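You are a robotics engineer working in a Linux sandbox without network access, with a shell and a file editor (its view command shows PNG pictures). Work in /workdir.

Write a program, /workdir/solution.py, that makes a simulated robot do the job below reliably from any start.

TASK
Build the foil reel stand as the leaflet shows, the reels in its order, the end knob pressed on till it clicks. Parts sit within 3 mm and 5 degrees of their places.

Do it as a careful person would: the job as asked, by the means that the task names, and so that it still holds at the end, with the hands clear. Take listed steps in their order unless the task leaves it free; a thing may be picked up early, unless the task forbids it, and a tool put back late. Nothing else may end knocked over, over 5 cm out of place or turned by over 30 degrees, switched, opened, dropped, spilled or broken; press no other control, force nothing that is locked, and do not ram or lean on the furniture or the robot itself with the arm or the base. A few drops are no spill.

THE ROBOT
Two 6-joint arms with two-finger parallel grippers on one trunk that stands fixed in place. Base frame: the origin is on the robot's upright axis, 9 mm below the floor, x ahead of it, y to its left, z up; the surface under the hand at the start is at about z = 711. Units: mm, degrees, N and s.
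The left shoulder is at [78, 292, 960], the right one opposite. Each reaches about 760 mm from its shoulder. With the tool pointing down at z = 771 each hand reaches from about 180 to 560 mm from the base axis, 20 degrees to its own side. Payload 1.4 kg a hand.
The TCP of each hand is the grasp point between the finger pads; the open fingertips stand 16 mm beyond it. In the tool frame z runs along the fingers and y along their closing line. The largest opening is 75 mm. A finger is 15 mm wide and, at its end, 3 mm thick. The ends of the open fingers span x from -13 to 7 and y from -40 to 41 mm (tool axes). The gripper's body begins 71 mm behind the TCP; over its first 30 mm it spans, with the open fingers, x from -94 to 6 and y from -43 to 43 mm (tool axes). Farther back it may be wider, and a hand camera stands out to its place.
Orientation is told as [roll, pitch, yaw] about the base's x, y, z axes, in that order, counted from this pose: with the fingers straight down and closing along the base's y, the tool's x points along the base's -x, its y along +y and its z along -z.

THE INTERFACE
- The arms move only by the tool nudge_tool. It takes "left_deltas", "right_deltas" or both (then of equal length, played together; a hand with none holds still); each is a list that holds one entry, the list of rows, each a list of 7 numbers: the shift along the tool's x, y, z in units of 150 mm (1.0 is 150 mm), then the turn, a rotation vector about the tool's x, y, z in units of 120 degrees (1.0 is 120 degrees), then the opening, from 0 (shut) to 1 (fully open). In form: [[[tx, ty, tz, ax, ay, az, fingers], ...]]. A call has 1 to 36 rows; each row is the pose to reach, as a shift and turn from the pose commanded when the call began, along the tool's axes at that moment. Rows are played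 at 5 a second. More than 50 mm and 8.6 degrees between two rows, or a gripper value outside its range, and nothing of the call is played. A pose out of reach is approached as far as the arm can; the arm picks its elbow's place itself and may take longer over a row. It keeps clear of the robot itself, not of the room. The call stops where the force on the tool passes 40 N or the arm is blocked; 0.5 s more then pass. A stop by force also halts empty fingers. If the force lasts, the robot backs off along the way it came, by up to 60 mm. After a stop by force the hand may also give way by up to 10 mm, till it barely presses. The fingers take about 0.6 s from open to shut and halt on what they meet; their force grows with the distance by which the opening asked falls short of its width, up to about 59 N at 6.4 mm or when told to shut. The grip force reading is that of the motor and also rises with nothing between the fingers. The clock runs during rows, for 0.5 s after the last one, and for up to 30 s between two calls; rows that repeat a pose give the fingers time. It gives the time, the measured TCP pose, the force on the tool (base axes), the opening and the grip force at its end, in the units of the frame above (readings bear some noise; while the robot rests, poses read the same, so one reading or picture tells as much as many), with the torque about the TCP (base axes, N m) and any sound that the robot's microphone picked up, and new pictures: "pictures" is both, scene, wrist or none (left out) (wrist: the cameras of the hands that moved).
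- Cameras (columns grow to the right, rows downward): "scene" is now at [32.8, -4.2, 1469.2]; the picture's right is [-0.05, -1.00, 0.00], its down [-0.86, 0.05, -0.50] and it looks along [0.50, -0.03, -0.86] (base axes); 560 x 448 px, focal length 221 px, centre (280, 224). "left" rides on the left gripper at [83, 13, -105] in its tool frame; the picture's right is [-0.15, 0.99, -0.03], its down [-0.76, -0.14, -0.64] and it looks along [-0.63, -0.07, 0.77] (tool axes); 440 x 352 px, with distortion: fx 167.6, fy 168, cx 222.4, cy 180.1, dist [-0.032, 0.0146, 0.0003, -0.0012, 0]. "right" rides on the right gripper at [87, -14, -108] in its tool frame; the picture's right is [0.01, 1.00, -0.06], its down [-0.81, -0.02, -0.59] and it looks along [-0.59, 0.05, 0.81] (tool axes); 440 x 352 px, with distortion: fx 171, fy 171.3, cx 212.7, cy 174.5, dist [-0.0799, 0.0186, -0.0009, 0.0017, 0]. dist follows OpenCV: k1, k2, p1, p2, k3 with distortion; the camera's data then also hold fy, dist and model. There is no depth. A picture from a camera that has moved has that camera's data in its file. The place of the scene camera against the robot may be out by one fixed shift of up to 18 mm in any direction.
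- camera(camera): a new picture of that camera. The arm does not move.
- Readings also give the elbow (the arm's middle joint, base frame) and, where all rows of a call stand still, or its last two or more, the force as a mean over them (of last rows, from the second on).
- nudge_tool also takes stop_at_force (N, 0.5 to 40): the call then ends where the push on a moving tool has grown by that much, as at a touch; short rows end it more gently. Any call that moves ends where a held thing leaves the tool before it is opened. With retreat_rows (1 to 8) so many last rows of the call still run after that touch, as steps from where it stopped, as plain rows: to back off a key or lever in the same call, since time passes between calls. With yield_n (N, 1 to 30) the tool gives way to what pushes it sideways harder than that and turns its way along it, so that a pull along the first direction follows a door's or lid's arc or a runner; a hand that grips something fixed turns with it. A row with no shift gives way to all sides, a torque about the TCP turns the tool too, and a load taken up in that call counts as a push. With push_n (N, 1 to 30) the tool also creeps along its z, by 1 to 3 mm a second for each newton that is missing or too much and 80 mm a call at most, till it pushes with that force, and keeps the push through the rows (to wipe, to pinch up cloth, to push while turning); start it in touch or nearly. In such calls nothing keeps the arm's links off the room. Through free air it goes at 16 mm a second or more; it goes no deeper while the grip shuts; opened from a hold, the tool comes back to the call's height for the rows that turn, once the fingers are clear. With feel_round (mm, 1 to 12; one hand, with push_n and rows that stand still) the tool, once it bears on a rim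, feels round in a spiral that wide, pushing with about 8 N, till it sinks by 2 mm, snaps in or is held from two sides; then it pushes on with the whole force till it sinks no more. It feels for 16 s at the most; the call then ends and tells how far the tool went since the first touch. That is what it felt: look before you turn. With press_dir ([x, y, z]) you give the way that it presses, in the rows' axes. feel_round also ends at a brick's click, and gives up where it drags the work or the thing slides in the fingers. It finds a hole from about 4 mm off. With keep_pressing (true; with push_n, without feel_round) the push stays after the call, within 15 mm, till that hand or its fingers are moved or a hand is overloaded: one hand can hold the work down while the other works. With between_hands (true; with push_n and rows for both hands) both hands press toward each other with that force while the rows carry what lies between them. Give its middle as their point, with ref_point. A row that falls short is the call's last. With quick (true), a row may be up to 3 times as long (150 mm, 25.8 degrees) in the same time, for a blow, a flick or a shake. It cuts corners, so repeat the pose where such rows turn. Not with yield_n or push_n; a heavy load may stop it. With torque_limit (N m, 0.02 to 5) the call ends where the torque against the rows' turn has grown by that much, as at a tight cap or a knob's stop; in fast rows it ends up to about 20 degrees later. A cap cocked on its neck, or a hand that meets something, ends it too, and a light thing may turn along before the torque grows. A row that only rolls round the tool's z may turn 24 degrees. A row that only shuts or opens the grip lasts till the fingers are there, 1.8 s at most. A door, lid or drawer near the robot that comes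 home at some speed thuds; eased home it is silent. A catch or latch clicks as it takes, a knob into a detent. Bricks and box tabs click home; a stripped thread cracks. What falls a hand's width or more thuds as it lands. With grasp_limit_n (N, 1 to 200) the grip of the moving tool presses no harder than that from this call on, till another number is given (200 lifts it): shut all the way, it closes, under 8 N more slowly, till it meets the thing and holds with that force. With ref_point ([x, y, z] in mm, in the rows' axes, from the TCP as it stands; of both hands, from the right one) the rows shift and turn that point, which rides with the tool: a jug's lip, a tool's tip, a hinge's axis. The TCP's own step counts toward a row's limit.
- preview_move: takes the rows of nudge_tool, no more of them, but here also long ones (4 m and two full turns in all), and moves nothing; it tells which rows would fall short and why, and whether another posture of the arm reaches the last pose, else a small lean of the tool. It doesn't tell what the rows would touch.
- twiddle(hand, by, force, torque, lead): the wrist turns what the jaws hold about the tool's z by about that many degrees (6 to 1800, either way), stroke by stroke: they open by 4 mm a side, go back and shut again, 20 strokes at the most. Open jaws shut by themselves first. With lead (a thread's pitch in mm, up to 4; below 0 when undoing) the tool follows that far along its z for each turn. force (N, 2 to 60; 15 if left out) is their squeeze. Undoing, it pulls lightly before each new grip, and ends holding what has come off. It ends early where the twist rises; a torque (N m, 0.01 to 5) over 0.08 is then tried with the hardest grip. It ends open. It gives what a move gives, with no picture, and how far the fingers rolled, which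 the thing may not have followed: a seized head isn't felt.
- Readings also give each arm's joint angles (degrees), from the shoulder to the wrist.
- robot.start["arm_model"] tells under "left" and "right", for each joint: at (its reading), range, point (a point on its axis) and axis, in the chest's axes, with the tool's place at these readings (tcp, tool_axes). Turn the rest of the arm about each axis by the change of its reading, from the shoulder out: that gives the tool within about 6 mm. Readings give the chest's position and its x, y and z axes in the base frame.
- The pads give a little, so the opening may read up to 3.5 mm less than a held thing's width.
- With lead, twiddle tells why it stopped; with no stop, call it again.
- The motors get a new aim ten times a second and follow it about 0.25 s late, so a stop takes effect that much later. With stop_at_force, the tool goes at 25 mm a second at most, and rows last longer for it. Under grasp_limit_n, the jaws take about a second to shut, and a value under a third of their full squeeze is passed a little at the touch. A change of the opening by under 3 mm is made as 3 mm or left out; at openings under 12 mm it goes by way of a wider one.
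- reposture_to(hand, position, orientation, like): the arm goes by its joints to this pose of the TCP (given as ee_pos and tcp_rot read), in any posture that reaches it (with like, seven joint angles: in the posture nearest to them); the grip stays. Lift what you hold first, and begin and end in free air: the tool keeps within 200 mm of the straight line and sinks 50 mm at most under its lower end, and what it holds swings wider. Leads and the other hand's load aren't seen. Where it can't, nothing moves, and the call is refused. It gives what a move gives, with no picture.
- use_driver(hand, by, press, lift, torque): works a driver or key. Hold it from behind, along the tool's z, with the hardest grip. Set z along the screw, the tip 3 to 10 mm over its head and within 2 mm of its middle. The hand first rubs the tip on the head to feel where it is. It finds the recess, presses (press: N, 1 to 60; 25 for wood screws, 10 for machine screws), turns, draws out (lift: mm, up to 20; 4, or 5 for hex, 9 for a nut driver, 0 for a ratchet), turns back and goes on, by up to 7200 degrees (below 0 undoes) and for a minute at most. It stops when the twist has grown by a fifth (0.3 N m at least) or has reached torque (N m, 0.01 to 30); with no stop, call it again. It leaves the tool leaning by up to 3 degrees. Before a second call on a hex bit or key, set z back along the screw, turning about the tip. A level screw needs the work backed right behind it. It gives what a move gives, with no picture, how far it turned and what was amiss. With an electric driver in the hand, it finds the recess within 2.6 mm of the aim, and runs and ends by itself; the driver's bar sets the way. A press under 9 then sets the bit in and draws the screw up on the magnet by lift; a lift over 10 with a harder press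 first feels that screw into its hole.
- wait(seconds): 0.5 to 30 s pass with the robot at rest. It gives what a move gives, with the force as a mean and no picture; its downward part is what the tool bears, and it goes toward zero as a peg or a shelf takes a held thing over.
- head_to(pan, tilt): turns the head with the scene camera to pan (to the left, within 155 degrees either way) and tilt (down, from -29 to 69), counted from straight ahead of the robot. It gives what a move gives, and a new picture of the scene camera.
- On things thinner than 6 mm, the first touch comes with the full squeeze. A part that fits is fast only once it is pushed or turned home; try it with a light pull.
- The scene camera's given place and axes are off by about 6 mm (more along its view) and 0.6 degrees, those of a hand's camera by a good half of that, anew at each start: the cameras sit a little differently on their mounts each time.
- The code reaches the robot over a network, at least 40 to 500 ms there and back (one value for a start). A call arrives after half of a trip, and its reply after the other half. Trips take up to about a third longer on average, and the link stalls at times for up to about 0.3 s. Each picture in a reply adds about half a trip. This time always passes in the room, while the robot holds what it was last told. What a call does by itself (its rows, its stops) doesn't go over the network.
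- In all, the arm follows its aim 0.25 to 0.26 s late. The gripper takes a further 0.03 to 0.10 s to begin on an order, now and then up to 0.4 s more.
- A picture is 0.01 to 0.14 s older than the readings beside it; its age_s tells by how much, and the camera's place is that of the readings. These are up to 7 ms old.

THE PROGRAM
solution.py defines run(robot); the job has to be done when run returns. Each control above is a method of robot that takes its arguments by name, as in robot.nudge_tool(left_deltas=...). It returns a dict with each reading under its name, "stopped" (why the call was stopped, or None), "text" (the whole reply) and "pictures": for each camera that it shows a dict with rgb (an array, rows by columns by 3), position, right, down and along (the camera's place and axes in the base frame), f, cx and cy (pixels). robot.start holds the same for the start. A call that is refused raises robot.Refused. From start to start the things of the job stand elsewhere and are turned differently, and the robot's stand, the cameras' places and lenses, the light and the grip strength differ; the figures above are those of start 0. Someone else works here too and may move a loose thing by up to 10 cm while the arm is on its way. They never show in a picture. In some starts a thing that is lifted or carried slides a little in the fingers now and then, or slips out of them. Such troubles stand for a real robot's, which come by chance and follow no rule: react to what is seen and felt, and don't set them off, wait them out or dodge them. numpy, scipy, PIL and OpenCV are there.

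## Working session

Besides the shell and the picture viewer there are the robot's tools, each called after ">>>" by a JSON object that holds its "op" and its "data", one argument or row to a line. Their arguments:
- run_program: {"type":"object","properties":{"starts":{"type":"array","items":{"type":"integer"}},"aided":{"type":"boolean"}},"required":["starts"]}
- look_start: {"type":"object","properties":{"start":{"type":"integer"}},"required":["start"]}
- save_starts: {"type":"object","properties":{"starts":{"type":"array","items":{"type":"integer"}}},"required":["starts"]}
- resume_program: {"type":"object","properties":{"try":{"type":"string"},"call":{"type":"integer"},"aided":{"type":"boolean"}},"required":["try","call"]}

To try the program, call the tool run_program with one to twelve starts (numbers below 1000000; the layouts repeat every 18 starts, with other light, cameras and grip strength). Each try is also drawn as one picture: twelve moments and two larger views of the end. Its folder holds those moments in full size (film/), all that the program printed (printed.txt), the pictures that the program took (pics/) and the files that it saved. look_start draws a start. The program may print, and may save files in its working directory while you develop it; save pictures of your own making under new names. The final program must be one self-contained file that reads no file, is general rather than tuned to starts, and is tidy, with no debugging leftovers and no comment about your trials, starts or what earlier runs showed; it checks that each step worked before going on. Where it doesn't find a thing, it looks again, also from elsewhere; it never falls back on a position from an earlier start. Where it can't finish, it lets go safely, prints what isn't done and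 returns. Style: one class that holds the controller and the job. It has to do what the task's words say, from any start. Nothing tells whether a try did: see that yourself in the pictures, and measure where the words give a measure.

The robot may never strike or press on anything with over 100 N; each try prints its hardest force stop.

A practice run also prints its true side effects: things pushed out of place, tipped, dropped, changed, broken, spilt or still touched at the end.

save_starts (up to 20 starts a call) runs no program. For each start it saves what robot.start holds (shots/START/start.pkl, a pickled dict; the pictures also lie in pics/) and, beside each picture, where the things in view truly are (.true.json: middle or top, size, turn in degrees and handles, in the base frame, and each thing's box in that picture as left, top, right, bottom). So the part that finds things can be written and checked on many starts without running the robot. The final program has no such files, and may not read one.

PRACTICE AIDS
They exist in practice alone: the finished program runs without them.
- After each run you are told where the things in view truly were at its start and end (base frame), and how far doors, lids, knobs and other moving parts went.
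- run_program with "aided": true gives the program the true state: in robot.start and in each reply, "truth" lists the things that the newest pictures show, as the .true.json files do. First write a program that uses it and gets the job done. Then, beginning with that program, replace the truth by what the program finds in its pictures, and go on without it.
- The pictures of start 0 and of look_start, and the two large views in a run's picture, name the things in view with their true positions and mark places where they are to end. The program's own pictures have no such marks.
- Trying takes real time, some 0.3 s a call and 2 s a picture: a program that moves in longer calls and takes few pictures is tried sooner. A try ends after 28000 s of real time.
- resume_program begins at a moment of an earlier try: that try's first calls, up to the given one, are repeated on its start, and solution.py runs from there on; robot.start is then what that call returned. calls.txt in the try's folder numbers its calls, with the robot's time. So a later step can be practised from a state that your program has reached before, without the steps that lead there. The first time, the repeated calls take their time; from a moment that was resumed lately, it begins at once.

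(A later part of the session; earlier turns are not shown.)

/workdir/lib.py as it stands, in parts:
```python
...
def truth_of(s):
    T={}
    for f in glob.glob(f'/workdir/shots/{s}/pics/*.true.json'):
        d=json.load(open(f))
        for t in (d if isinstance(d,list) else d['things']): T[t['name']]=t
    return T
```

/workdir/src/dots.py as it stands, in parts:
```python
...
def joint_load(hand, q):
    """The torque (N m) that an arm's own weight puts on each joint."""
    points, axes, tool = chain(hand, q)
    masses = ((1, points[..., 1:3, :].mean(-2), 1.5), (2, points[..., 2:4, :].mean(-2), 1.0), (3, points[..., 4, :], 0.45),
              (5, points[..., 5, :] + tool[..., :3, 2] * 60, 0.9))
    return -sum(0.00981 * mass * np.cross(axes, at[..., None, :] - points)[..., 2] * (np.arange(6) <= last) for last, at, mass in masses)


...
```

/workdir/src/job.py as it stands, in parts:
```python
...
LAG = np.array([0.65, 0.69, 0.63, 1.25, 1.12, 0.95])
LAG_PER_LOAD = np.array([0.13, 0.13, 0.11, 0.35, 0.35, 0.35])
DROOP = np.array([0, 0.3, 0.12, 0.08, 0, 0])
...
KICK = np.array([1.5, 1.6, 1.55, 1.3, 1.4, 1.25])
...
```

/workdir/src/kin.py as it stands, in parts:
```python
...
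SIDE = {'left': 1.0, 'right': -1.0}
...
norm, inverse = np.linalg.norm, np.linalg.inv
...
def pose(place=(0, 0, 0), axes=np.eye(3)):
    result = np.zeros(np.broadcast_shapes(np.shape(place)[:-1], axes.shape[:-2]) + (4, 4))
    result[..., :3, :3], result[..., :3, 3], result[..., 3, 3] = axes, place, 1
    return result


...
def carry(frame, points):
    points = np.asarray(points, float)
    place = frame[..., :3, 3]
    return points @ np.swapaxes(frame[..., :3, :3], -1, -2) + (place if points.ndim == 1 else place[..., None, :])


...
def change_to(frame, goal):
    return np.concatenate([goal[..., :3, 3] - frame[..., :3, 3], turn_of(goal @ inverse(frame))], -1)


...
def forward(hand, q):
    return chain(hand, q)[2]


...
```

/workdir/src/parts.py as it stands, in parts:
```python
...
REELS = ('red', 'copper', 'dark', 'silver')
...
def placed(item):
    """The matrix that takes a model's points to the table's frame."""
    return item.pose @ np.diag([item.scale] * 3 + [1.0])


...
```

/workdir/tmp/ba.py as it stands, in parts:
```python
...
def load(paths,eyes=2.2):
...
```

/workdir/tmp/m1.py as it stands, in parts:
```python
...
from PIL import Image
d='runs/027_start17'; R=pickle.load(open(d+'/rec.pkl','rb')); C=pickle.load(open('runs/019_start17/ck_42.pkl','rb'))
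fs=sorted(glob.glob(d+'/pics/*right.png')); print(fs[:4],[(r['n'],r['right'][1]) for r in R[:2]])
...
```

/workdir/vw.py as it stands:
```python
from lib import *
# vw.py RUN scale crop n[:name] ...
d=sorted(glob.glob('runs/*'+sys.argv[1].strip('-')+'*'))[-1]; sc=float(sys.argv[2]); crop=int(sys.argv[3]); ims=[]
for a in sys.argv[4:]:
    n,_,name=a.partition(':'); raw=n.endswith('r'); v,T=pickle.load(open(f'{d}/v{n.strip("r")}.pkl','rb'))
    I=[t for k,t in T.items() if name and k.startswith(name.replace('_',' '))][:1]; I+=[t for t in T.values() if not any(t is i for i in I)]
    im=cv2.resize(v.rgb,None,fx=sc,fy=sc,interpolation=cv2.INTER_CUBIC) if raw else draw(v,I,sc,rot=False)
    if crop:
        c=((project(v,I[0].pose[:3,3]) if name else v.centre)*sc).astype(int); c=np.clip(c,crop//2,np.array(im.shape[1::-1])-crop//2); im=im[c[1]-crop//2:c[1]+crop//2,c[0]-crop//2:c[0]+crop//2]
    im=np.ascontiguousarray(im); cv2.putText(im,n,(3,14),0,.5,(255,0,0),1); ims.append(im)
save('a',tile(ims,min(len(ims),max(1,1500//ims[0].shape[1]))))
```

View /workdir/runs/032_start18/film.png

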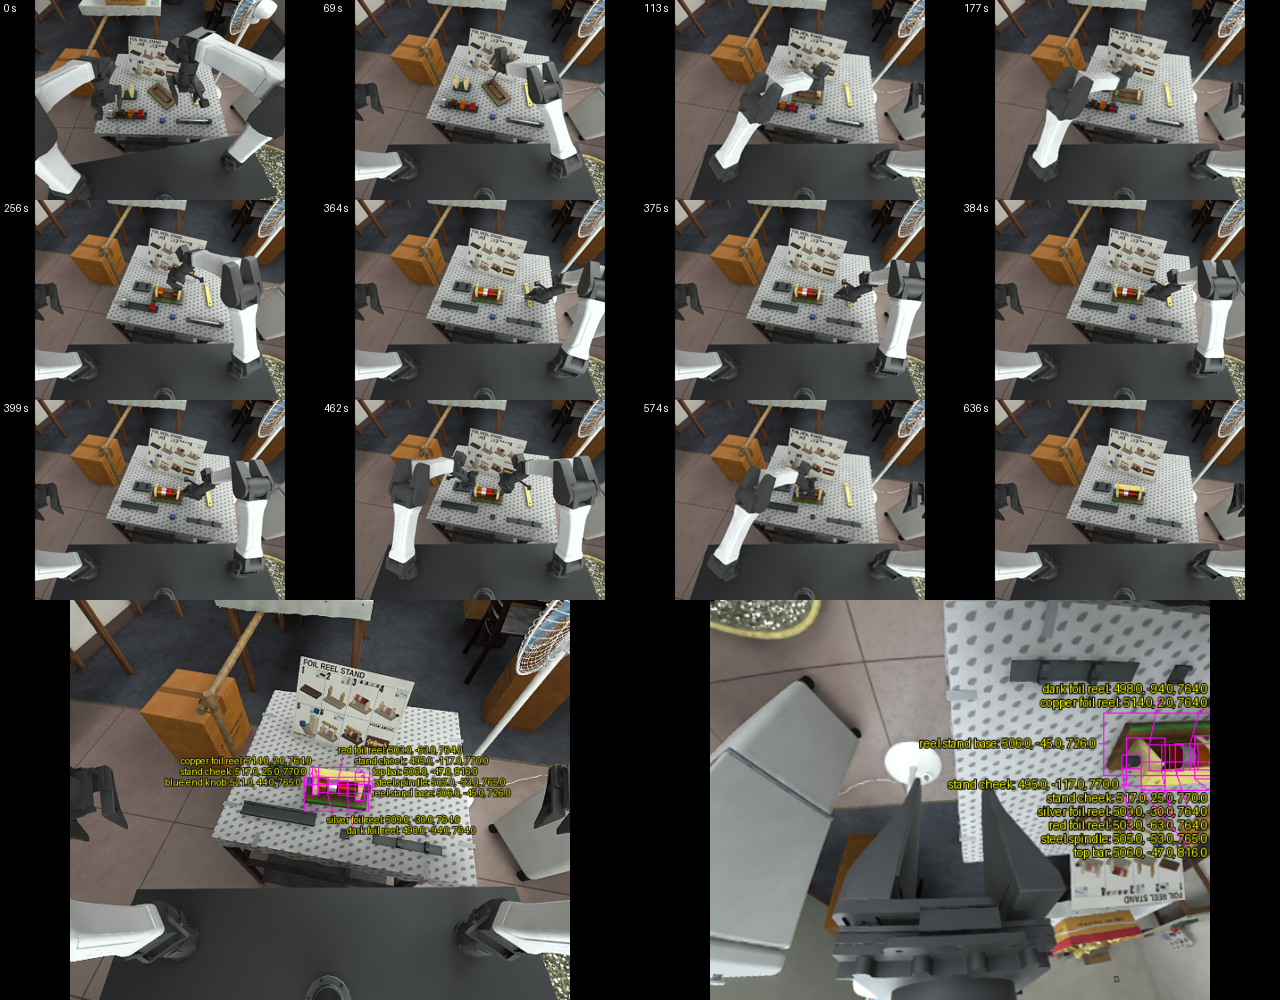

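```bash
cd /workdir && cat > tmp/t.py <<'EOF'
from lib import *
for s in range(18):
    T=truth_of(s); print(s,*['%s %d,%d,%d'%(k.split()[-1],*T[k]['centre'][:2],T[k]['yaw']) for k in ('reel stand base','stand cheek','blue end knob','steel spindle','top bar','leaflet')])
EOF
./py tmp/t.py; ./lg 18 400 | sed -n '/CK 39/,/CK 96/p' | cut -c1-90;  ./lg 18 400 | sed -n '/CK 179/,/CK 239/p' | grep -v slide | cut -c1-90
```

```text
 == CK 39 cheek 1 t 90.8
 42 fit cheek 0.98/68 [-0.1 0.2 0.5 0 0 0.4]
 43 slide [2.4 -0.5 -1.9 0.1 -0.1 -0.2]
 45 settle [0.9 2.3 1.9 0.1 0.1 0.2] 2 ->0.4
 46 fingers left 0 14.8 59.4 [0 0.1 0.2]
 49 fit cheek 0.83/68 [0.8 0.4 1.6 0.2 -2.4 0 ]
 49 fit base 0.97/225 [-0.5 -0.1 -0.5 0 0 0 ]
 51 settle [0.5 0.2 1.9 0.3 0 -0.2] 1 ->1.0
 52 offset cheek [-0.5 -1.6 -9 0.5 -0.3 -0.3]
 54 slide [0.3 -0.1 4.3 0.2 -0.5 0 ]
 55 offset cheek [0.2 0.1 3.6 0.1 -0.3 0 ]
 58 fit cheek 1.00/67 [-0.1 -0.3 3.2 -0.1 -0.3 0 ]
 58 fit base 0.97/291 [-0.2 0.2 0.1 0 0.1 0 ]
 59 slide [-2 -2.2 -4.1 -0.6 0.5 0 ]
 60 settle [1.8 -2.4 4.1 -0.6 -0.5 0 ] 1 ->13.3
 61 slide [3.8 -2.1 8.7 -0.1 -0.6 -0.9]
 61 offset cheek [1.6 1.7 -1.3 -0.1 -0.6 -0.9]
 62 slide [2.2 3.4 4.1 1.1 -0.7 0 ]
 64 fit cheek 0.99/64 [-0.2 -0.1 0.9 -0.1 0.4 0 ]
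 64 fit base 0.95/221 [0 0 -0.4 0 0 0.1]
 67 settle [0.5 0.4 2 0.1 -0.3 0 ] 2 ->1.1
 68 slide [2.6 2.5 2.1 0.8 -0.6 -0.4]
 68 offset cheek [0.5 -0.6 -7.7 0.8 -0.6 -0.4]
 71 offset cheek [0 0.6 0.7 0.2 -0.1 0 ]
 72 fingers left 29.8 30.0 0.1 [-0.9 1.5 -4.3]
 73 slide [0.1 0 -3.6 0 0 -0.1]
 74 look left 103 [-1.9 2.2 -0.3 0.2 0.2 0 ]
 74 fit base 0.96/168 [-0.3 -0.1 0.3 0 0 -0.1]
 74 fit cheek 0.99/57 [-1.2 0.1 0.6 0.1 -0.1 0.4]
 == CK 75 cheek 2 t 157.9
 77 look left 83 [2.7 0.1 0.2 0 -0.2 0.4]
 77 fit cheek 0.99/56 [0 0.2 0.2 0 0 0.5]
 78 slide [3.7 -2 -1.4 -0.2 0.1 -0.1]
 79 settle [2.6 3.3 1.5 -0.1 -0.2 0.1] 1 ->1.1
 80 fingers left 0 14.8 58.9 [0.1 0.3 0 ]
 83 fit cheek 0.95/72 [-1.1 0.2 -0.4 -0.3 -0.2 -0.1]
 83 fit base 0.84/289 [-0.5 -0.3 0.1 0 0.1 -0.1]
 88 settle [1.2 0.8 1.5 0 -0.1 0.3] 4 ->0.9
 89 slide [-1.9 3.9 2 0.9 0.3 0.6]
 89 offset cheek [0.6 0.7 -7.9 0.9 0.3 0.6]
 92 offset cheek [0.2 0.4 0.1 0.2 0.3 -0.1]
 93 fingers left 29.8 30.0 0.0 [-0.1 0.4 0.3]
 95 fit base 0.89/208 [0 0 0.4 0 0 0 ]
 95 fit cheek 0.98/64 [0 -0.2 -0.1 0 -0.2 0 ]
 == CK 96 copper t 190.4
 == CK 390 end t 631.1
 == CK 179 spindle t 325.8
 182 fit spindle 0.82/162 [0 -0.1 0 0 0 -0.1]
 186 settle [-1.4 0 -0.4 0 0.1 0 ] 3 ->0.6
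 187 fingers right 0 24.6 59.4 [0 -0.3 0.1]
 192 fit base 0.76/160 [1.4 -0.2 -0.5 0 0.1 1.1]
 192 fit spindle 0.78/144 [-0.3 -0.2 0.8 -0.1 -3.2 0.2]
 193 offset spindle [194.3 -5.2 -0.3 0.2 -3.3 -1.5]
 195 settle [1.1 0.1 0.9 0.1 0.1 0.1] 1 ->1.0
 195 offset spindle [181.5 -0.8 -0.1 0.1 0.1 -0.1]
 196 offset spindle [0.7 1.3 0.4 0.1 -0.1 -0.2]
 197 fit base 0.94/168 [-0.7 0 0 0 0 0 ]
 197 offset spindle [169.9 1.4 0.4 0.1 -0.1 -0.2]
 198 offset spindle [-1.4 0.6 -0.1 0.1 0.3 0.1]
 199 fit base 0.95/170 [-0.2 0 0 0 0 0 ]
 199 offset spindle [155.8 0.8 -0.1 0.1 0.3 0.1]
 200 offset spindle [1.2 -0.1 0.7 0.1 0.2 -0.3]
 201 fit base 0.95/171 [0 0 0 0 0 -0.]
 201 offset spindle [144 0 0.7 0.1 0.2 -0.2]
 202 offset spindle [1.6 1.1 1.3 0.3 0 -0.1]
 203 fit base 0.94/172 [0 0 0 0 0 -0.]
 203 offset spindle [132.7 1.2 1.3 0.3 0 -0.1]
 204 offset spindle [1.3 0 -0.2 -0.1 0.6 -0.3]
 205 fit base 0.95/171 [0 0 0 0 0 -0.]
 205 offset spindle [121 0.1 -0.2 -0.1 0.6 -0.3]
 206 offset spindle [2.2 0.8 1.9 0.4 -0.2 -0.1]
 207 fit base 0.88/172 [-0.3 0 0 0 0 0 ]
 207 offset spindle [110.5 0.9 1.9 0.4 -0.2 -0.1]
 208 offset spindle [1.1 1 0.9 0.2 0 -0.1]
 209 fit base 0.87/172 [0.1 0 0 0 0 0 ]
 209 offset spindle [98.5 1 0.9 0.2 0 -0.1]
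 210 offset spindle [1.5 0.9 1 0 0.3 -0.1]
 211 fit base 0.86/172 [0 0 0 0 0 -0.]
 211 offset spindle [87 1 1 0 0.3 -0.1]
 212 offset spindle [-0.2 0.9 2.3 0 -0.4 0 ]
 213 fit base 0.82/172 [0 0 0 0 0 -0.]
 213 offset spindle [73.8 1 2.3 0 -0.4 0.1]
 214 offset spindle [-0.4 0.1 0.8 0.1 0.4 -0.6]
 215 fit base 0.80/171 [0 0 0 0 0 -0.]
 215 offset spindle [60.4 0.2 0.8 0.1 0.4 -0.5]
 216 offset spindle [2.1 0.6 1.4 0.1 0.2 -0.2]
 217 fit base 0.80/172 [0 0 0 0 0 -0.]
 217 offset spindle [49.5 0.7 1.4 0.1 0.2 -0.1]
 218 offset spindle [0.9 0.4 1.8 -0.1 0.1 -0.2]
 219 fit base 0.80/172 [-0.1 0 0 0 0 0 ]
 219 offset spindle [37.5 0.4 1.8 -0.1 0.1 -0.1]
 220 offset spindle [1.2 0.5 2 -0.1 0.1 -0.2]
 221 fit base 0.81/173 [-0.1 0 0 0 0 0 ]
 221 offset spindle [25.8 0.5 2 -0.1 0.1 -0.2]
 222 offset spindle [1.1 1.5 2.1 0.1 0.1 -0.4]
 223 fit base 0.84/172 [-5.8 0.1 0 0 0 0 ]
 223 offset spindle [19.7 1.4 2.1 0.1 0.1 -0.4]
 229 settle [-2.9 -4.6 -1.9 -0.6 1 -0.3] 5 ->7.4
 229 offset spindle [24 1.9 2.4 0.8 0.7 0.3]
 230 offset spindle [6.6 1.4 2.2 0.2 0.6 -0.3]
 231 fit base 0.96/171 [-0.2 0.1 0 0 0 0 ]
 231 offset spindle [17.8 1.3 2.2 0.2 0.6 -0.3]
 232 offset spindle [-0.2 1.2 2.1 0.1 0.5 -0.4]
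 233 fit base 0.98/160 [0.3 0.1 0 0 0 0 ]
 233 offset spindle [4.3 1.1 2.1 0.1 0.5 -0.4]
 234 offset spindle [0.5 1.6 2.2 -0.3 0.2 -0.4]
 235 fit base 0.96/163 [-0.1 0.1 0 0 0 0 ]
 235 offset spindle [0.6 1.5 2.2 -0.3 0.2 -0.4]
 236 fingers right 39.6 39.8 0.1 [-0.1 2 0.5]
 238 fit base 0.99/259 [0.2 0.5 0.7 -0.2 0 -0.6]
 238 fit spindle 0.74/48 [2.2 1 -0.2 0 0.4 0.7]
 == CK 239 knob t 402.1Traceback (most recent call last):
  File "/workdir/tmp/t.py", line 3, in <module>
    T=truth_of(s); print(s,*['%s %d,%d,%d'%(k.split()[-1],*T[k]['centre'][:2],T[k]['yaw']) for k in ('reel stand base','stand cheek','blue end knob','steel spindle','top bar','leaflet')])
                                                           ~^^^
KeyError: 'leaflet'
```

```bash
cd /workdir && sed -i "s/,'leaflet')\])/,'leaflet') if k in T])/" tmp/t.py && ./py tmp/t.py; ./py vw.py 032_start18 4 480 49:cheek_1 58:cheek_1 49r:cheek_1
```

```text
0 base 538,-98,-148 cheek 577,105,-101 knob 354,-65,79 spindle 314,-265,171 bar 514,-317,-2
1 base 360,-303,-98 cheek 482,-1,-101 knob 260,-175,-101 spindle 222,-374,-12 bar 318,-507,155 leaflet 670,-303,-119
2 base 575,-166,42 cheek 501,183,-76 knob 370,-65,104 spindle 418,-263,-166 bar 324,-92,114
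3 base 499,123,88 cheek 463,316,-76 knob 334,67,104 spindle 384,-131,7 bar 504,-120,-30
4 base 445,-272,103 cheek 500,31,-101 knob 278,-140,159 spindle 239,-340,-11 bar 285,-296,-99 leaflet 711,-241,-109
5 base 569,-137,133 cheek 606,92,-95 knob 403,-103,-95 spindle 386,-305,-6 bar 559,-340,160
6 base 543,-124,-113 cheek 607,82,-102 knob 382,-87,-102 spindle 341,-286,170 bar 496,-393,-157
7 base 570,87,106 cheek 492,288,-76 knob 361,40,-76 spindle 409,-158,-166 bar 574,-179,42
8 base 554,-326,-83 cheek 565,50,-94 knob 366,-148,-94 spindle 352,-351,177 bar 435,-247,80
9 base 523,21,-75 cheek 501,200,-85 knob 337,-27,175 spindle 356,-230,-174 bar 581,-260,-65
10 base 610,-89,98 cheek 589,195,-85 knob 423,-33,-85 spindle 441,-235,4 bar 508,-253,98
11 base 478,157,-85 cheek 450,297,-76 knob 320,50,104 spindle 368,-149,13 bar 523,-82,-39
12 base 468,-243,-16 cheek 540,-39,-100 knob 323,-215,80 spindle 289,-417,-10 bar 409,-510,-162 leaflet 709,-374,-101
13 base 572,-132,-11 cheek 580,134,-87 knob 405,-86,93 spindle 415,-289,-4 bar 345,-189,85
14 base 477,-119,-151 cheek 492,117,-90 knob 309,-95,90 spindle 310,-299,-1 bar 472,-325,168
15 base 508,-110,56 cheek 557,105,-104 knob 327,-57,-104 spindle 278,-255,-15 bar 360,-344,-93
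16 base 484,-262,160 cheek 547,43,-99 knob 332,-136,81 spindle 301,-338,-9 bar 265,-217,80 leaflet 772,-158,-100
17 base 499,-58,-80 cheek 468,136,-92 knob 283,-77,-90 spindle 285,-280,-1 bar 417,-330,-16 leaflet 692,-127,-92
```

View /workdir/tmp/a.png

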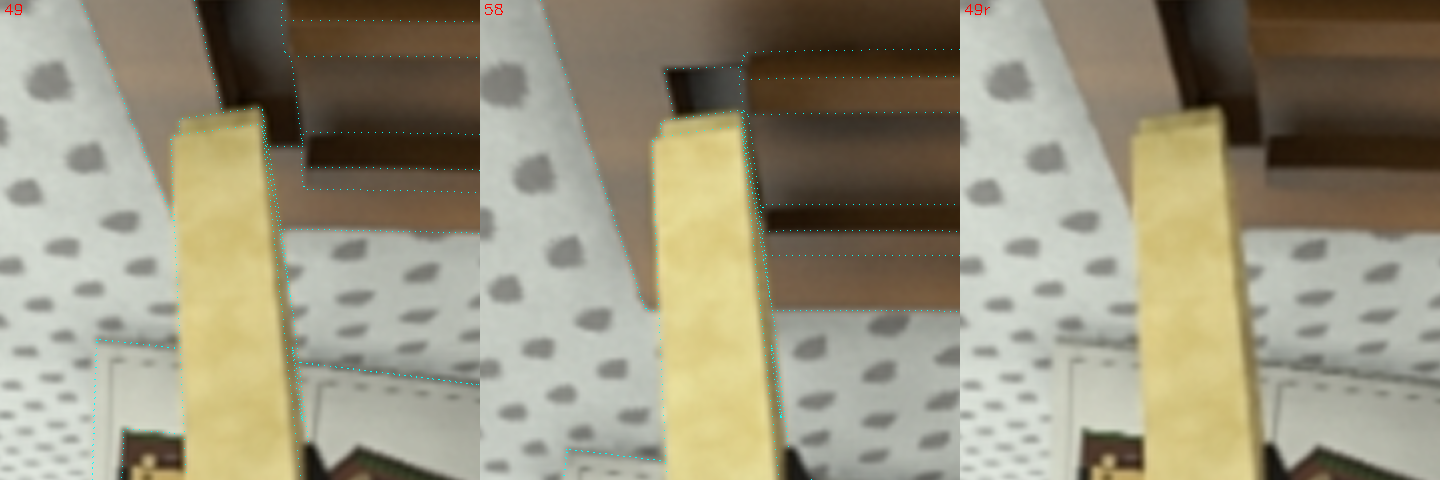

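```bash
cd /workdir && cat > tr.py <<'EOF'
from lib import *
# tr.py RUN [from to] [kinds]: my estimate minus truth, in the stand's frame; with no range: the end state
d=sorted(glob.glob('runs/*'+sys.argv[1]))[-1]; TR=pickle.load(open(d+'/truth.pkl','rb'))
NAME={'base':'reel stand base','cheek':'stand cheek','spindle':'steel spindle','bar':'top bar','knob':'blue end knob',**{r:r+' foil reel' for r in REELS}}
def mid(t):
    c=np.vstack([b.corners for b in t.shape]); return carry(placed(t),(c.min(0)+c.max(0))/2)
f=lambda v:','.join('%.0f'%x if abs(x)>9 else '%.1f'%x for x in v)
lo,hi=map(int,sys.argv[2:4]); kinds=sys.argv[4:]
for n in sorted(TR):
    if not(lo<=n<=hi and os.path.exists(f'{d}/v{n}.pkl')): continue
    v,T=pickle.load(open(f'{d}/v{n}.pkl','rb')); R=T['base'].pose[:3,:3]; tb=[t for t in TR[n] if t['name']==NAME['base']]
    if tb: off=np.array(tb[0]['centre'])-mid(T['base'])
    elif 'off' not in globals(): continue
    out=[]
    for k,t in T.items():
        if t.kind in kinds or ('reel' in kinds and t.kind in REELS):
            c=[u for u in TR[n] if u['name']==NAME[t.kind]]
            if c:
                u=min(c,key=lambda u:norm(u['centre']-off-mid(t))); e=mid(t)+off-u['centre']
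                if norm(e)<40: out.append('%s %s t%d'%(k,f(e@R),u['tilt']))
    print(n,v.state.hand[0],v.state.held and v.state.held.kind,'|',' | '.join(out))
EOF
./py tr.py 032_start18 39 96 cheek; ./py tr.py 032_start18 179 280 spindle knob;  ./py tr.py 032_start18 96 370 reel | sed 's/ t90//g'
```

```text
42 l None | cheek 1 -0.1,-0.5,0.1 t0 | cheek 2 -0.3,-1.0,-0.4 t0
49 l cheek | cheek 1 -1.4,-2.6,2.2 t13 | cheek 2 0.3,-0.9,0.1 t0
58 l cheek | cheek 1 -1.1,-1.1,1.5 t11 | cheek 2 0.4,-1.1,-0.1 t0
64 l cheek | cheek 1 -1.3,-0.7,-0.5 t11 | cheek 2 0.5,-1.1,0.3 t0
74 l None | cheek 1 -1.4,0.9,0.5 t0 | cheek 2 -0.3,-1.1,0.0 t0
77 l None | cheek 1 -1.2,-0.1,0.5 t0 | cheek 2 -0.3,-0.9,0.2 t0
83 l cheek | cheek 1 -1.1,-0.2,0.4 t0 | cheek 2 -1.4,-0.3,0.0 t12
95 l None | cheek 1 -1.1,-0.2,0.4 t0 | cheek 2 -0.0,0.1,0.3 t0
182 r None | knob 1.2,0.8,-0.8 t90 | spindle -0.0,1.8,0.8 t90
190 r spindle | knob -0.2,1.0,-0.3 t90 | spindle -2.8,0.8,0.3 t93
192 l None | knob -0.2,1.0,-0.3 t90 | spindle -2.8,0.8,0.3 t93
238 r None | knob 0.6,0.4,-1.0 t90 | spindle -1.0,-0.9,0.6 t90
242 l None | knob 2.1,0.4,-1.6 t90 | spindle -1.0,-0.9,0.6 t90
248 r None | knob 0.7,-0.1,-1.6 t90 | spindle -3.5,-0.5,-0.2 t90
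253 l knob | knob 2.2,-1.0,-0.5 t90 | spindle -1.9,-0.4,0.1 t90
277 l None | knob 1.4,-0.6,0.1 t90 | spindle -2.1,-0.5,0.1 t90
98 l None | red -0.4,0.3,-0.4 | copper 0.6,0.5,-0.9 | dark 0.6,-0.8,-0.7 | silver 1.1,-0.7,-0.3
104 l copper | red -0.7,0.3,-0.2 | copper -0.2,-0.4,-0.8 | dark 0.3,-0.9,-0.5 | silver 0.8,-0.8,-0.1
113 l None | red -0.1,0.2,-0.4 | copper 0.1,0.0,0.1 | dark 0.8,-1.0,-0.6 | silver 1.4,-0.9,-0.2
117 r None | red -0.1,0.2,-0.4 | copper 0.1,0.0,0.1 | dark 0.1,-0.8,-1.0 | silver 1.4,-0.9,-0.2
124 r dark | red -1.4,0.2,-0.5 | copper -1.2,0.0,-0.0 | dark -0.9,-1.1,-0.8 t91 | silver 0.1,-0.9,-0.4
134 r None | red -2.2,0.0,-0.5 | copper 0.2,0.2,0.3 | dark -1.9,-0.1,0.1 | silver -0.7,-1.0,-0.3
137 r None | red -2.8,0.2,-1.5 | copper 0.2,0.2,0.3 | dark -1.9,-0.1,0.1 | silver -0.7,-1.0,-0.3
144 r red | red -2.6,-0.1,-0.3 t91 | copper 0.1,0.8,0.2 | dark -2.0,0.5,0.0 | silver -0.8,-0.5,-0.5
153 r None | red -3.7,-0.0,-1.6 | copper 0.3,0.3,0.5 | dark -2.7,-0.3,-0.1 | silver -1.0,-1.0,-0.7
157 l None | red -3.7,-0.0,-1.6 | copper 0.3,0.3,0.5 | dark -2.7,-0.3,-0.1 | silver -1.4,-0.8,-1.0
166 l silver | red -0.8,0.1,-1.2 | copper 3.2,0.4,0.8 | dark 0.2,-0.1,0.2 | silver 0.5,-0.2,-1.0 t89
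178 l None | red -4.0,-0.3,-1.4 | copper 0.1,0.0,0.2 | dark -3.0,-0.5,0.2 | silver 3.3,-0.3,2.0
182 r None | red -4.0,-0.3,-1.4 | copper 0.1,0.0,0.2 | dark -3.0,-0.5,0.2 | silver 3.3,-0.3,2.0
190 r spindle | red -3.9,0.1,-1.5 | copper 0.2,-0.9,0.3 | dark -2.9,0.5,0.1 | silver 3.3,-0.6,2.1
192 l None | red -3.9,0.1,-1.5 | copper 0.2,-0.9,0.3 | dark -2.9,0.5,0.1 | silver 3.3,-0.6,2.1
238 r None | red 5.3,-0.6,-2.4 | copper 2.3,-0.5,-1.7 | dark 8.3,-0.5,-0.8 | silver 8.4,-0.3,0.1
242 l None | red 5.3,-0.6,-2.4 | copper 2.3,-0.5,-1.7 | dark 8.3,-0.5,-0.8 | silver 8.4,-0.3,0.1
248 r None | red 5.3,-0.6,-2.4 | copper 2.3,-0.5,-1.7 | dark 8.3,-0.5,-0.8 | silver 8.4,-0.3,0.1
253 l knob | red 6.1,-0.7,-2.2 | copper 3.1,-0.6,-1.4 | dark 9,-0.5,-0.5 | silver 9,-0.4,0.3
277 l None | red 5.2,-0.6,-2.4 | copper 2.2,-0.5,-1.8 | dark 8.2,-0.5,-0.7 | silver 8.3,-0.3,0.0
281 r None | red -0.6,-0.6,-0.8 | copper 0.5,-0.5,-0.6 | dark -1.3,-0.5,-0.9 | silver 0.4,-0.5,-0.7
286 r dark | red -0.3,0.9,-0.8 | copper -0.0,-0.2,-0.6 | dark -1.2,0.4,-1.2 | silver -0.1,-0.2,-0.7
291 r None | red -1.1,0.5,-0.9 | copper -0.7,-0.5,-0.6 | dark -11,0.5,-1.0 | silver -0.5,-0.3,-0.5
293 r None | red -1.1,0.5,-0.9 | copper -0.7,-0.5,-0.6 | dark -11,0.6,-1.1 | silver -0.5,-0.3,-0.5
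296 r dark | red -1.1,0.7,-0.8 | copper -0.6,-0.3,-0.4 | dark -11,-0.1,-0.8 | silver -0.4,-0.1,-0.4
302 r None | red -0.9,0.5,-1.0 | copper -0.6,-0.1,-0.5 | dark -6.4,1.5,2.7 | silver -0.6,0.5,-0.4
304 r None | red -0.9,0.5,-1.0 | copper -0.6,-0.1,-0.5 | dark -7.2,0.8,2.6 | silver -0.6,0.5,-0.4
309 r dark | red -1.0,1.4,-1.0 | copper -0.7,0.8,-0.4 | dark -7.2,0.7,2.0 t91 | silver -0.8,1.4,-0.3
318 r None | red -1.6,0.1,-1.1 | copper -1.5,-0.0,-0.5 | dark -7.3,-1.4,4.5 | silver -1.4,-0.3,-0.3
320 r None | red -1.6,0.5,-1.3 | copper -1.5,-0.0,-0.5 | dark -7.3,-1.4,4.5 | silver -1.4,-0.3,-0.3
323 r red | red -2.7,0.6,-1.5 | copper -1.2,0.2,-0.6 | dark -7.9,-1.4,4.5 | silver -2.0,-0.2,-0.4
332 r None | red -1.2,0.7,0.1 | copper -1.5,-0.8,-0.7 | dark -2.5,-1.4,4.2 | silver -2.3,-0.3,-0.2
334 r None | red -1.2,0.7,0.1 | copper -1.5,-0.8,-0.7 | dark -2.5,-1.4,4.2 | silver -1.4,-0.4,-0.0
341 r silver | red -1.1,0.8,0.5 | copper -1.3,-0.7,-0.4 | dark -2.4,-1.2,4.6 | silver -0.9,0.4,0.2
346 r None | red -1.4,0.4,-0.0 | copper -1.9,-0.7,-0.8 | dark -1.7,-1.1,4.1 | silver -4.0,0.3,0.6
349 l None | red -1.4,0.4,-0.0 | copper -1.9,-0.7,-0.8 | dark -1.7,-1.1,4.1 | silver -0.9,0.1,0.8
355 l silver | red -0.7,0.4,0.4 | copper -1.1,-0.7,-0.4 | dark -0.9,-1.1,4.5 | silver -0.5,-0.0,1.2
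359 l None | red -1.5,0.3,-0.1 | copper 0.5,-0.7,-0.9 | dark -1.7,-1.0,4.2 | silver 0.2,0.2,1.2
361 l None | red -1.5,0.3,-0.1 | copper 1.0,-0.8,-1.0 | dark -1.7,-1.0,4.2 | silver 0.2,0.2,1.2
365 l copper | red -0.9,0.3,0.2 | copper 0.7,0.2,0.4 | dark -1.1,-1.1,4.4 | silver 0.9,-0.9,1.4
369 l None | red -1.3,0.3,-0.1 | copper 0.9,0.9,0.5 | dark -1.6,-1.1,4.0 | silver 0.6,-0.7,1.2
```

```bash
cd /workdir && ./lg 18 400 | sed -n '/CK 278/,/ 302 offset/p' | cut -c1-80; ./py vw.py 032_start18 2.5 500 291r:dark 178r:silver 346r:silver 369r:silver 238r:red 277r:red
```

```text
 == CK 278 space t 461.7
 281 fit dark 0.89/21 [-0.7 0.1 0 0 0 0.9]
 284 settle [0.6 -1.6 -0.2 -0.1 0.2 -0.3] 2 ->4.6
 285 fingers right 0 55.0 15.1 [0.4 0 0 ]
 286 fit base 0.97/301 [0.5 -0.4 0 -0.1 0.1 0 ]
 286 offset dark [-8.1 -1.4 -0.3 -0.2 -0.1 0.9]
 287 offset dark [-3.7 -0.1 -0.4 0.5 0 1.3]
 288 offset dark [0.4 -0.4 -0.2 0.2 0.2 1.1]
 289 fingers right 70.0 69.8 0.3 [-0.1 -0.5 -0.5]
 291 fit base 0.97/352 [0.2 0.1 0.2 0 0 0 ]
 291 fit dark 1.00/19 [-10 0.1 0.2 0 -0.1 0 ]
 291 fit red 0.66/41 [-1.4 -0.1 -0.1 0 -0.1 0 ]
 291 fit silver 0.93/70 [-1 0.1 0.2 0 0.1 0 ]
 291 fit copper 0.97/44 [-1.2 0 0 0 -0.2 0 ]
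 291 offset dark [-9.6 -0.5 0 0.2 0.1 1 ]
 293 fit dark 0.98/36 [-0.1 0.1 0 0 0 -0.9]
 294 settle [0.7 0.1 0.5 -0.1 -0.1 0.1] 0 ->1.1
 295 fingers right 0 54.6 13.4 [0.6 0.3 0.3]
 296 fit base 0.95/305 [-0.1 -0.2 -0.1 0 0 0 ]
 296 offset dark [-10 -0.2 0.2 0.4 0.2 0 ]
 297 slide [-8.8 0.7 1 0.8 1.1 0.6]
 297 offset dark [-8.7 0.5 1.1 1.2 1.2 0.5]
 298 slide [-16 0.2 1.7 0.9 2.5 1.4]
 298 offset dark [-7.4 0.1 1.8 1.2 2.6 1.4]
 299 slide [-15.9 0.6 3.5 1.2 2.5 1.4]
 299 offset dark [0 0.5 3.6 1.5 2.7 1.3]
 300 fingers right 69.6 69.8 0.0 [-1.2 -6 -1.1]
 302 fit base 0.95/342 [6.7 -0.3 0.2 0 0.1 0.4]
 302 fit dark 0.94/33 [-5.9 -0.4 0 0 -0.1 0 ]
 302 fit red 0.71/44 [1.1 0.1 -0.1 0 0 0 ]
 302 fit silver 0.92/64 [0.9 0.1 0.1 0 0 0.1]
 302 fit copper 0.98/62 [1.1 0 -0.1 0 -0.3 0 ]
 302 offset dark [-5.9 0 3.9 1.5 2.6 1.2]
```

View /workdir/tmp/a.png

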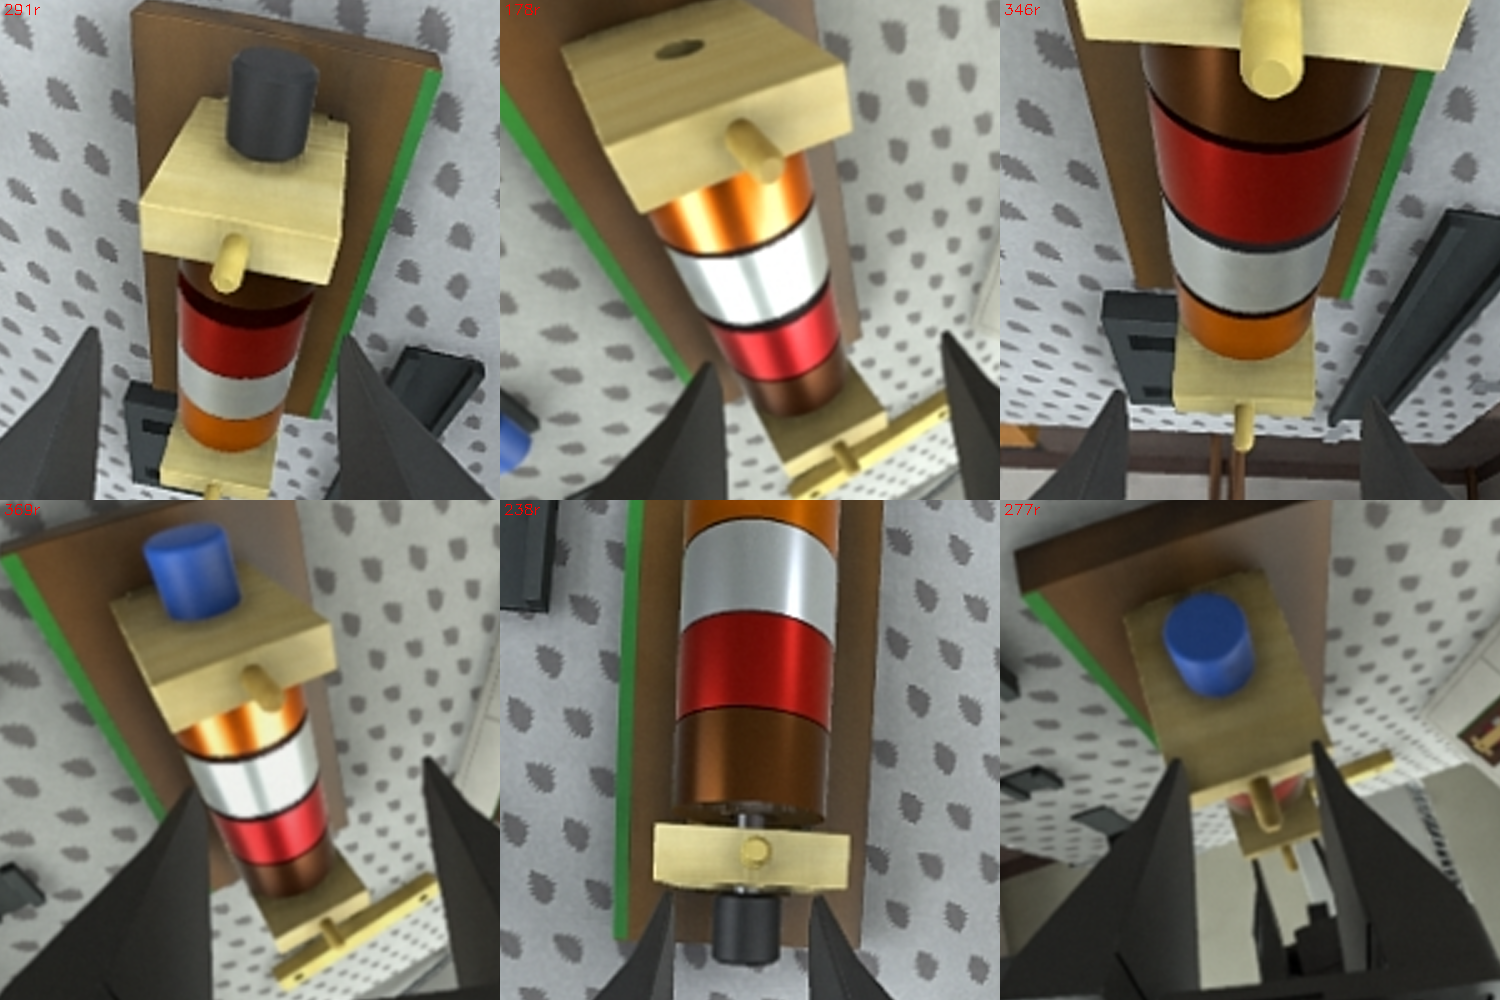

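```bash
cd /workdir && cat > rc.py <<'EOF'
from lib import *
# rc.py RUN hand from to
d=sorted(glob.glob('runs/*'+sys.argv[1]))[-1]; R=pickle.load(open(d+'/rec.pkl','rb')); h={'l':'left','r':'right'}[sys.argv[2]]; lo,hi=map(int,sys.argv[3:5])
R=[r for r in R if lo<=r['n']<=hi]; print('q',R[0][h][1].round(0))
for a,b in zip(R,R[1:]): print(b['n'],'dq',b[h][1]-a[h][1],'aim-q',b[h][0]-b[h][1],'dT',change_to(forward(h,a[h][1]),forward(h,b[h][1]))[:3].round(1))
EOF
./py rc.py 032_start18 r 280 285; ./py rc.py 032_start24 l 279 286;  ./py rc.py 031_start17 l 407 411; ./py rc.py 032_start18 l 57 60; grep -h settle runs/032*/log.txt | awk '{print $NF}' | sort | uniq -c | tr '\n' ' ' | sed 's/  */ /g'
```

```text
q [ 32.  45.  72.  45.  89. -48.]
282 dq [ -0.     5.26   7.29 -13.4    0.68  -0.48] aim-q [ 0.18  1.85  0.71 -1.15  1.27  0.14] dT [  1.9  -1.4 -68.7]
283 dq [-0.24 -0.07  0.01 -0.13  0.08  0.35] aim-q [-0.35 -0.23 -0.13  0.05 -0.08 -0.12] dT [ 1.4 -1.6  0.6]
284 dq [-0.09  0.04  0.57  0.03 -0.21 -0.33] aim-q [-0.29 -0.34 -0.54 -0.11  0.05  0.06] dT [-2.9 -2.2 -3.1]
285 dq [-0.01  0.02 -0.02 -0.04  0.02 -0.11] aim-q [-0.36 -0.32 -0.1  -0.04 -0.02  0.11] dT [ 0.4 -0.   0. ]
q [ 45.  52.  80.  31.  65. -48.]
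281 dq [ 0.04  5.62  0.31 -7.01  0.08  0.11] aim-q [-0.44  1.82  1.08 -1.77 -0.22  0.06] dT [  3.9  -4.2 -42.6]
282 dq [-0.02  0.03 -0.02 -0.19 -0.    0.19] aim-q [-0.37 -0.33  0.16 -0.03  0.   -0.03] dT [ 0.5 -0.5  0. ]
283 dq [-0.03 -0.05  0.72 -0.09 -0.08 -0.1 ] aim-q [-0.35 -0.25 -0.56  0.01  0.    0.1 ] dT [-2.8  3.  -2.6]
284 dq [-0.01  0.01 -0.01  0.    0.01  0.  ] aim-q [-0.38 -0.31 -0.44 -0.08 -0.12 -0.  ] dT [ 0.1  0.  -0. ]
285 dq [ 0. -0.  0. -0.  0. -0.] aim-q [-0.38 -0.3  -0.44 -0.08 -0.14  0.  ] dT [0. 0. 0.]
286 dq [-0.04 -0.01  0.06 -0.75  0.4  -0.22] aim-q [-0.34 -0.29 -0.18  0.67 -0.4   0.22] dT [ 3.2 -1.   0.2]
q [ 38.  48.  72.  48.  72. -47.]
409 dq [  0.57   6.73   4.11 -11.72   0.49   1.76] aim-q [ 0.49  1.61  1.33 -1.9   1.22  0.8 ] dT [  0.6  -6.  -68.2]
410 dq [-0.26 -0.03  1.2  -0.22 -0.1  -0.02] aim-q [-0.32 -0.27 -1.09  0.14  0.1  -0.11] dT [-3.9  5.5 -4.8]
411 dq [-0.07  0.05 -0.06 -0.35  0.21 -0.11] aim-q [-0.33 -0.35 -0.06  0.27 -0.21  0.11] dT [ 2.2 -0.1 -0.1]
q [42. 64. 42. 45. 95. 32.]
59 dq [-0.33  2.19  0.24 -2.46 -1.24 -0.45] aim-q [-0.55  1.62 -0.51 -2.09 -1.3  -0.95] dT [  2.8  -2.4 -19.6]
60 dq [ 0.04 -1.18 -0.5  -0.57 -0.04  0.25] aim-q [-0.38  0.33  0.26 -1.72 -0.15 -0.13] dT [ 4.9 -5.3 15.9]
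 2 ->0.4 1 ->0.5 6 ->0.6 4 ->0.7 6 ->0.8 3 ->0.9 7 ->1.0 9 ->1.1 4 ->1.2 1 ->1.4 1 ->1.6 1 ->12.0 1 ->13.3 1 ->14.4 1 ->3.3 2 ->3.4 1 ->3.5 1 ->3.6 1 ->4.6 1 ->4.8 1 ->5.5 1 ->6.8 1 ->7.4 1 ->8.4 1 ->9.1 
```

```bash
cd /workdir && cat > tmp/t.py <<'EOF'
from lib import *
for d in ['019_start17','031_start17','032_start18','032_start24']:
    for f in sorted(glob.glob(f'runs/{d}/ck_*.pkl'),key=lambda f:int(f.split('_')[-1][:-4]))[2::3]:
        c=pickle.load(open(f,'rb')); print(f[5:],*[(a.kick/KICK).round(2) for a in c['arms'].values()])
    print('   lag',*[(a.lag/LAG).round(2) for a in c['arms'].values()])
    R=pickle.load(open(f'runs/{d}/rec.pkl','rb'))
    for h in SIDE:
        o=[]
        for j in range(6):
            for s in (1,-1):
                v=[(b[h][0]-b[h][1]+DROOP)[j]*s/(LAG+LAG_PER_LOAD*abs(joint_load(h,b[h][1])))[j] for a,b in zip(R,R[1:]) if s*(b[h][1]-a[h][1])[j]>2.5 and s*(b[h][0]-b[h][1])[j]>0 and not b[h][5] and b[h][2]]
                o.append(('%.2f'%np.median(v) if len(v)>2 else ' -  ')+('/' if s>0 else '  '))
        print('   ',h[0],''.join(o))
EOF
./py tmp/t.py; grep settle runs/032*/log.txt | awk '{x=substr($NF,3)+0; if (x>2) print}' | sed 's/runs.032_start//; s/.log.txt//; s/  */ /g'
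```

```text
019_start17/ck_114.pkl [0.86 0.89 0.83 0.92 0.9  0.98] [1.   1.   1.12 0.95 1.08 0.99]
019_start17/ck_227.pkl [0.98 0.93 1.01 0.92 1.03 0.9 ] [1.   0.97 1.04 0.85 0.94 0.83]
   lag [1.07 0.96 0.91 1.17 1.13 1.13] [1.04 0.93 1.15 0.84 1.11 1.08]
18: 60 settle [ 1.8 -2.4 4.1 -0.6 -0.5 -0. ] 1 ->13.3
18: 120 settle [ 1.7 0.6 2. -0.1 -0.1 0.3] 2 ->12.0
18: 140 settle [ 0.7 -0.7 -0.6 -0.1 -0. 0.2] 2 ->3.5
18: 229 settle [-2.9 -4.6 -1.9 -0.6 1. -0.3] 5 ->7.4
18: 284 settle [ 0.6 -1.6 -0.2 -0.1 0.2 -0.3] 2 ->4.6
18: 307 settle [-0.2 -1.2 -0.3 -0.1 0.3 0.2] 2 ->5.5
18: 363 settle [ 0. -0.7 -0.9 0. 0.3 -0.4] 1 ->3.4
18: 376 settle [ 2.6 -0.9 1.3 -0.2 -0.3 0.2] 2 ->3.6
18: 385 settle [-1.7 1.2 -0.6 0.1 0.7 -0.1] 4 ->3.4
24: 49 settle [ 1.5 1.7 0.2 -0.1 -0.1 -0.1] 2 ->4.8
24: 139 settle [ 1.4 3.5 4.8 0.6 -0.4 0.5] 1 ->14.4
24: 156 settle [ 1.8 0.2 -0.1 0. -0. -0.1] 1 ->8.4
24: 239 settle [-3. -1.2 -2.9 -0.1 0.8 0.1] 5 ->6.8
24: 251 settle [-5.1 -3.2 -2.4 -0.3 1. -0.1] 5 ->9.1
24: 285 settle [-1. 0.7 -1.1 -0.1 0.3 0. ] 4 ->3.3Traceback (most recent call last):
  File "/workdir/tmp/t.py", line 6, in <module>
    R=pickle.load(open(f'runs/{d}/rec.pkl','rb'))
                  ~~~~^^^^^^^^^^^^^^^^^^^^^^^^^^
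FileNotFoundError: [Errno 2] No such file or directory: 'runs/019_start17/rec.pkl'
```

```bash
cd /workdir && sed -i "s/'019_start17',//" tmp/t.py && ./py tmp/t.py; ./py rc.py 032_start18 r 117 121; ./py rc.py 032_start24 r 137 140;  ./py rc.py 032_start24 l 137 140 | head -3; ls; ls notes* 2>/dev/null
```

```text
031_start17/ck_432.pkl [0.97 0.9  1.15 0.93 1.13 1.14] [0.89 0.94 0.92 0.98 1.04 0.7 ]
   lag [1.02 0.9  1.13 1.31 1.12 1.07] [1.1  0.86 0.93 0.94 1.18 1.18]
    l  -  / -    0.90/1.03  1.01/ -    1.35/1.34   -  / -     -  / -    
    r 0.96/ -    0.97/0.94  0.91/1.15  0.96/0.94  0.32/1.12  0.96/ -    
032_start18/ck_75.pkl [0.97 0.89 1.   0.91 0.95 1.02] [1.   1.   1.   0.96 1.01 1.01]
032_start18/ck_135.pkl [0.94 0.94 1.06 1.01 1.13 0.99] [0.96 0.98 0.99 0.99 1.04 1.01]
032_start18/ck_239.pkl [0.94 0.96 1.06 0.89 1.02 1.01] [1.11 0.91 0.94 1.04 1.29 1.04]
032_start18/ck_390.pkl [0.9  1.02 1.06 0.97 1.   0.94] [1.03 1.02 0.9  0.98 0.9  0.9 ]
   lag [0.89 0.86 0.94 1.1  1.16 1.2 ] [0.91 0.9  1.14 1.1  1.13 1.04]
    l 0.93/0.88  0.98/0.86  0.89/1.29  1.20/1.01  1.16/1.16  1.21/1.13  
    r 0.75/1.00  1.00/0.88  0.94/1.21  1.02/0.96  1.10/1.20  1.02/1.09  
032_start24/ck_63.pkl [0.97 0.99 0.92 0.98 1.   0.94] [0.98 1.   0.88 1.04 1.01 1.03]
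032_start24/ck_152.pkl [0.92 1.02 0.81 0.97 1.07 0.95] [0.98 0.9  0.88 1.04 0.95 0.85]
032_start24/ck_277.pkl [0.92 0.94 0.81 0.97 0.99 0.88] [1.1  1.12 1.25 1.13 1.3  1.24]
   lag [0.98 0.97 0.8  1.07 1.03 1.07] [0.92 0.85 0.98 1.07 1.16 1.39]
    l 0.94/1.08  0.97/0.99  0.84/0.77  1.01/1.14  1.01/0.89  1.05/1.14  
    r 0.82/1.10  0.99/0.87  1.01/0.99  1.12/1.06  1.12/1.24  1.44/1.70  
q [ 54.  68.  53.  24.  87. -24.]
119 dq [ 0.04 -0.05  0.   -0.1   0.14 -0.47] aim-q [ 0.34 -0.25 -0.46  0.12  0.09  0.09] dT [0.6 0.4 0.7]
120 dq [ 0.02 -0.02 -1.37 -0.02  0.11  0.12] aim-q [ 0.36 -0.28  1.07 -0.06  0.14  0.01] dT [4.2 5.7 8.5]
121 dq [ 0.05 -0.04  0.    0.06 -0.06  0.03] aim-q [ 0.33 -0.26 -0.12 -0.14  0.06 -0.03] dT [-0.7  0.4  0.3]
q [ 48.  66.  66.   7.  80. -27.]
139 dq [-0.03 -1.07 -0.09 -1.32 -0.67 -0.45] aim-q [ 0.4   0.44 -0.03 -1.07  0.21  0.2 ] dT [ 5.2  7.8 14.8]
140 dq [ 0.03 -0.04  0.19 -0.09 -0.06  0.12] aim-q [ 0.33 -0.26 -0.31  0.01  0.06 -0.12] dT [-0.9 -0.1 -0.6]
q [-37.  -6. 105.  72.  87. -17.]
139 dq [-0.01 -0.01  0.01  0.01  0.   -0.  ] aim-q [-0.77 -1.41  0.84  1.42  0.85  0.7 ] dT [-0.1 -0.   0. ]
140 dq [ 0.   -0.03  0.03 -0.03  0.   -0.  ] aim-q [-0.77 -1.38  0.8   1.45  0.85  0.7 ] dT [-0. -0. -0.]
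build.py
ed.py
go.sh
lg
lib.py
mont.py
pics
py
rc.py
runs
shots
solution.py
src
start0
tmp
tr.py
vw.py
```

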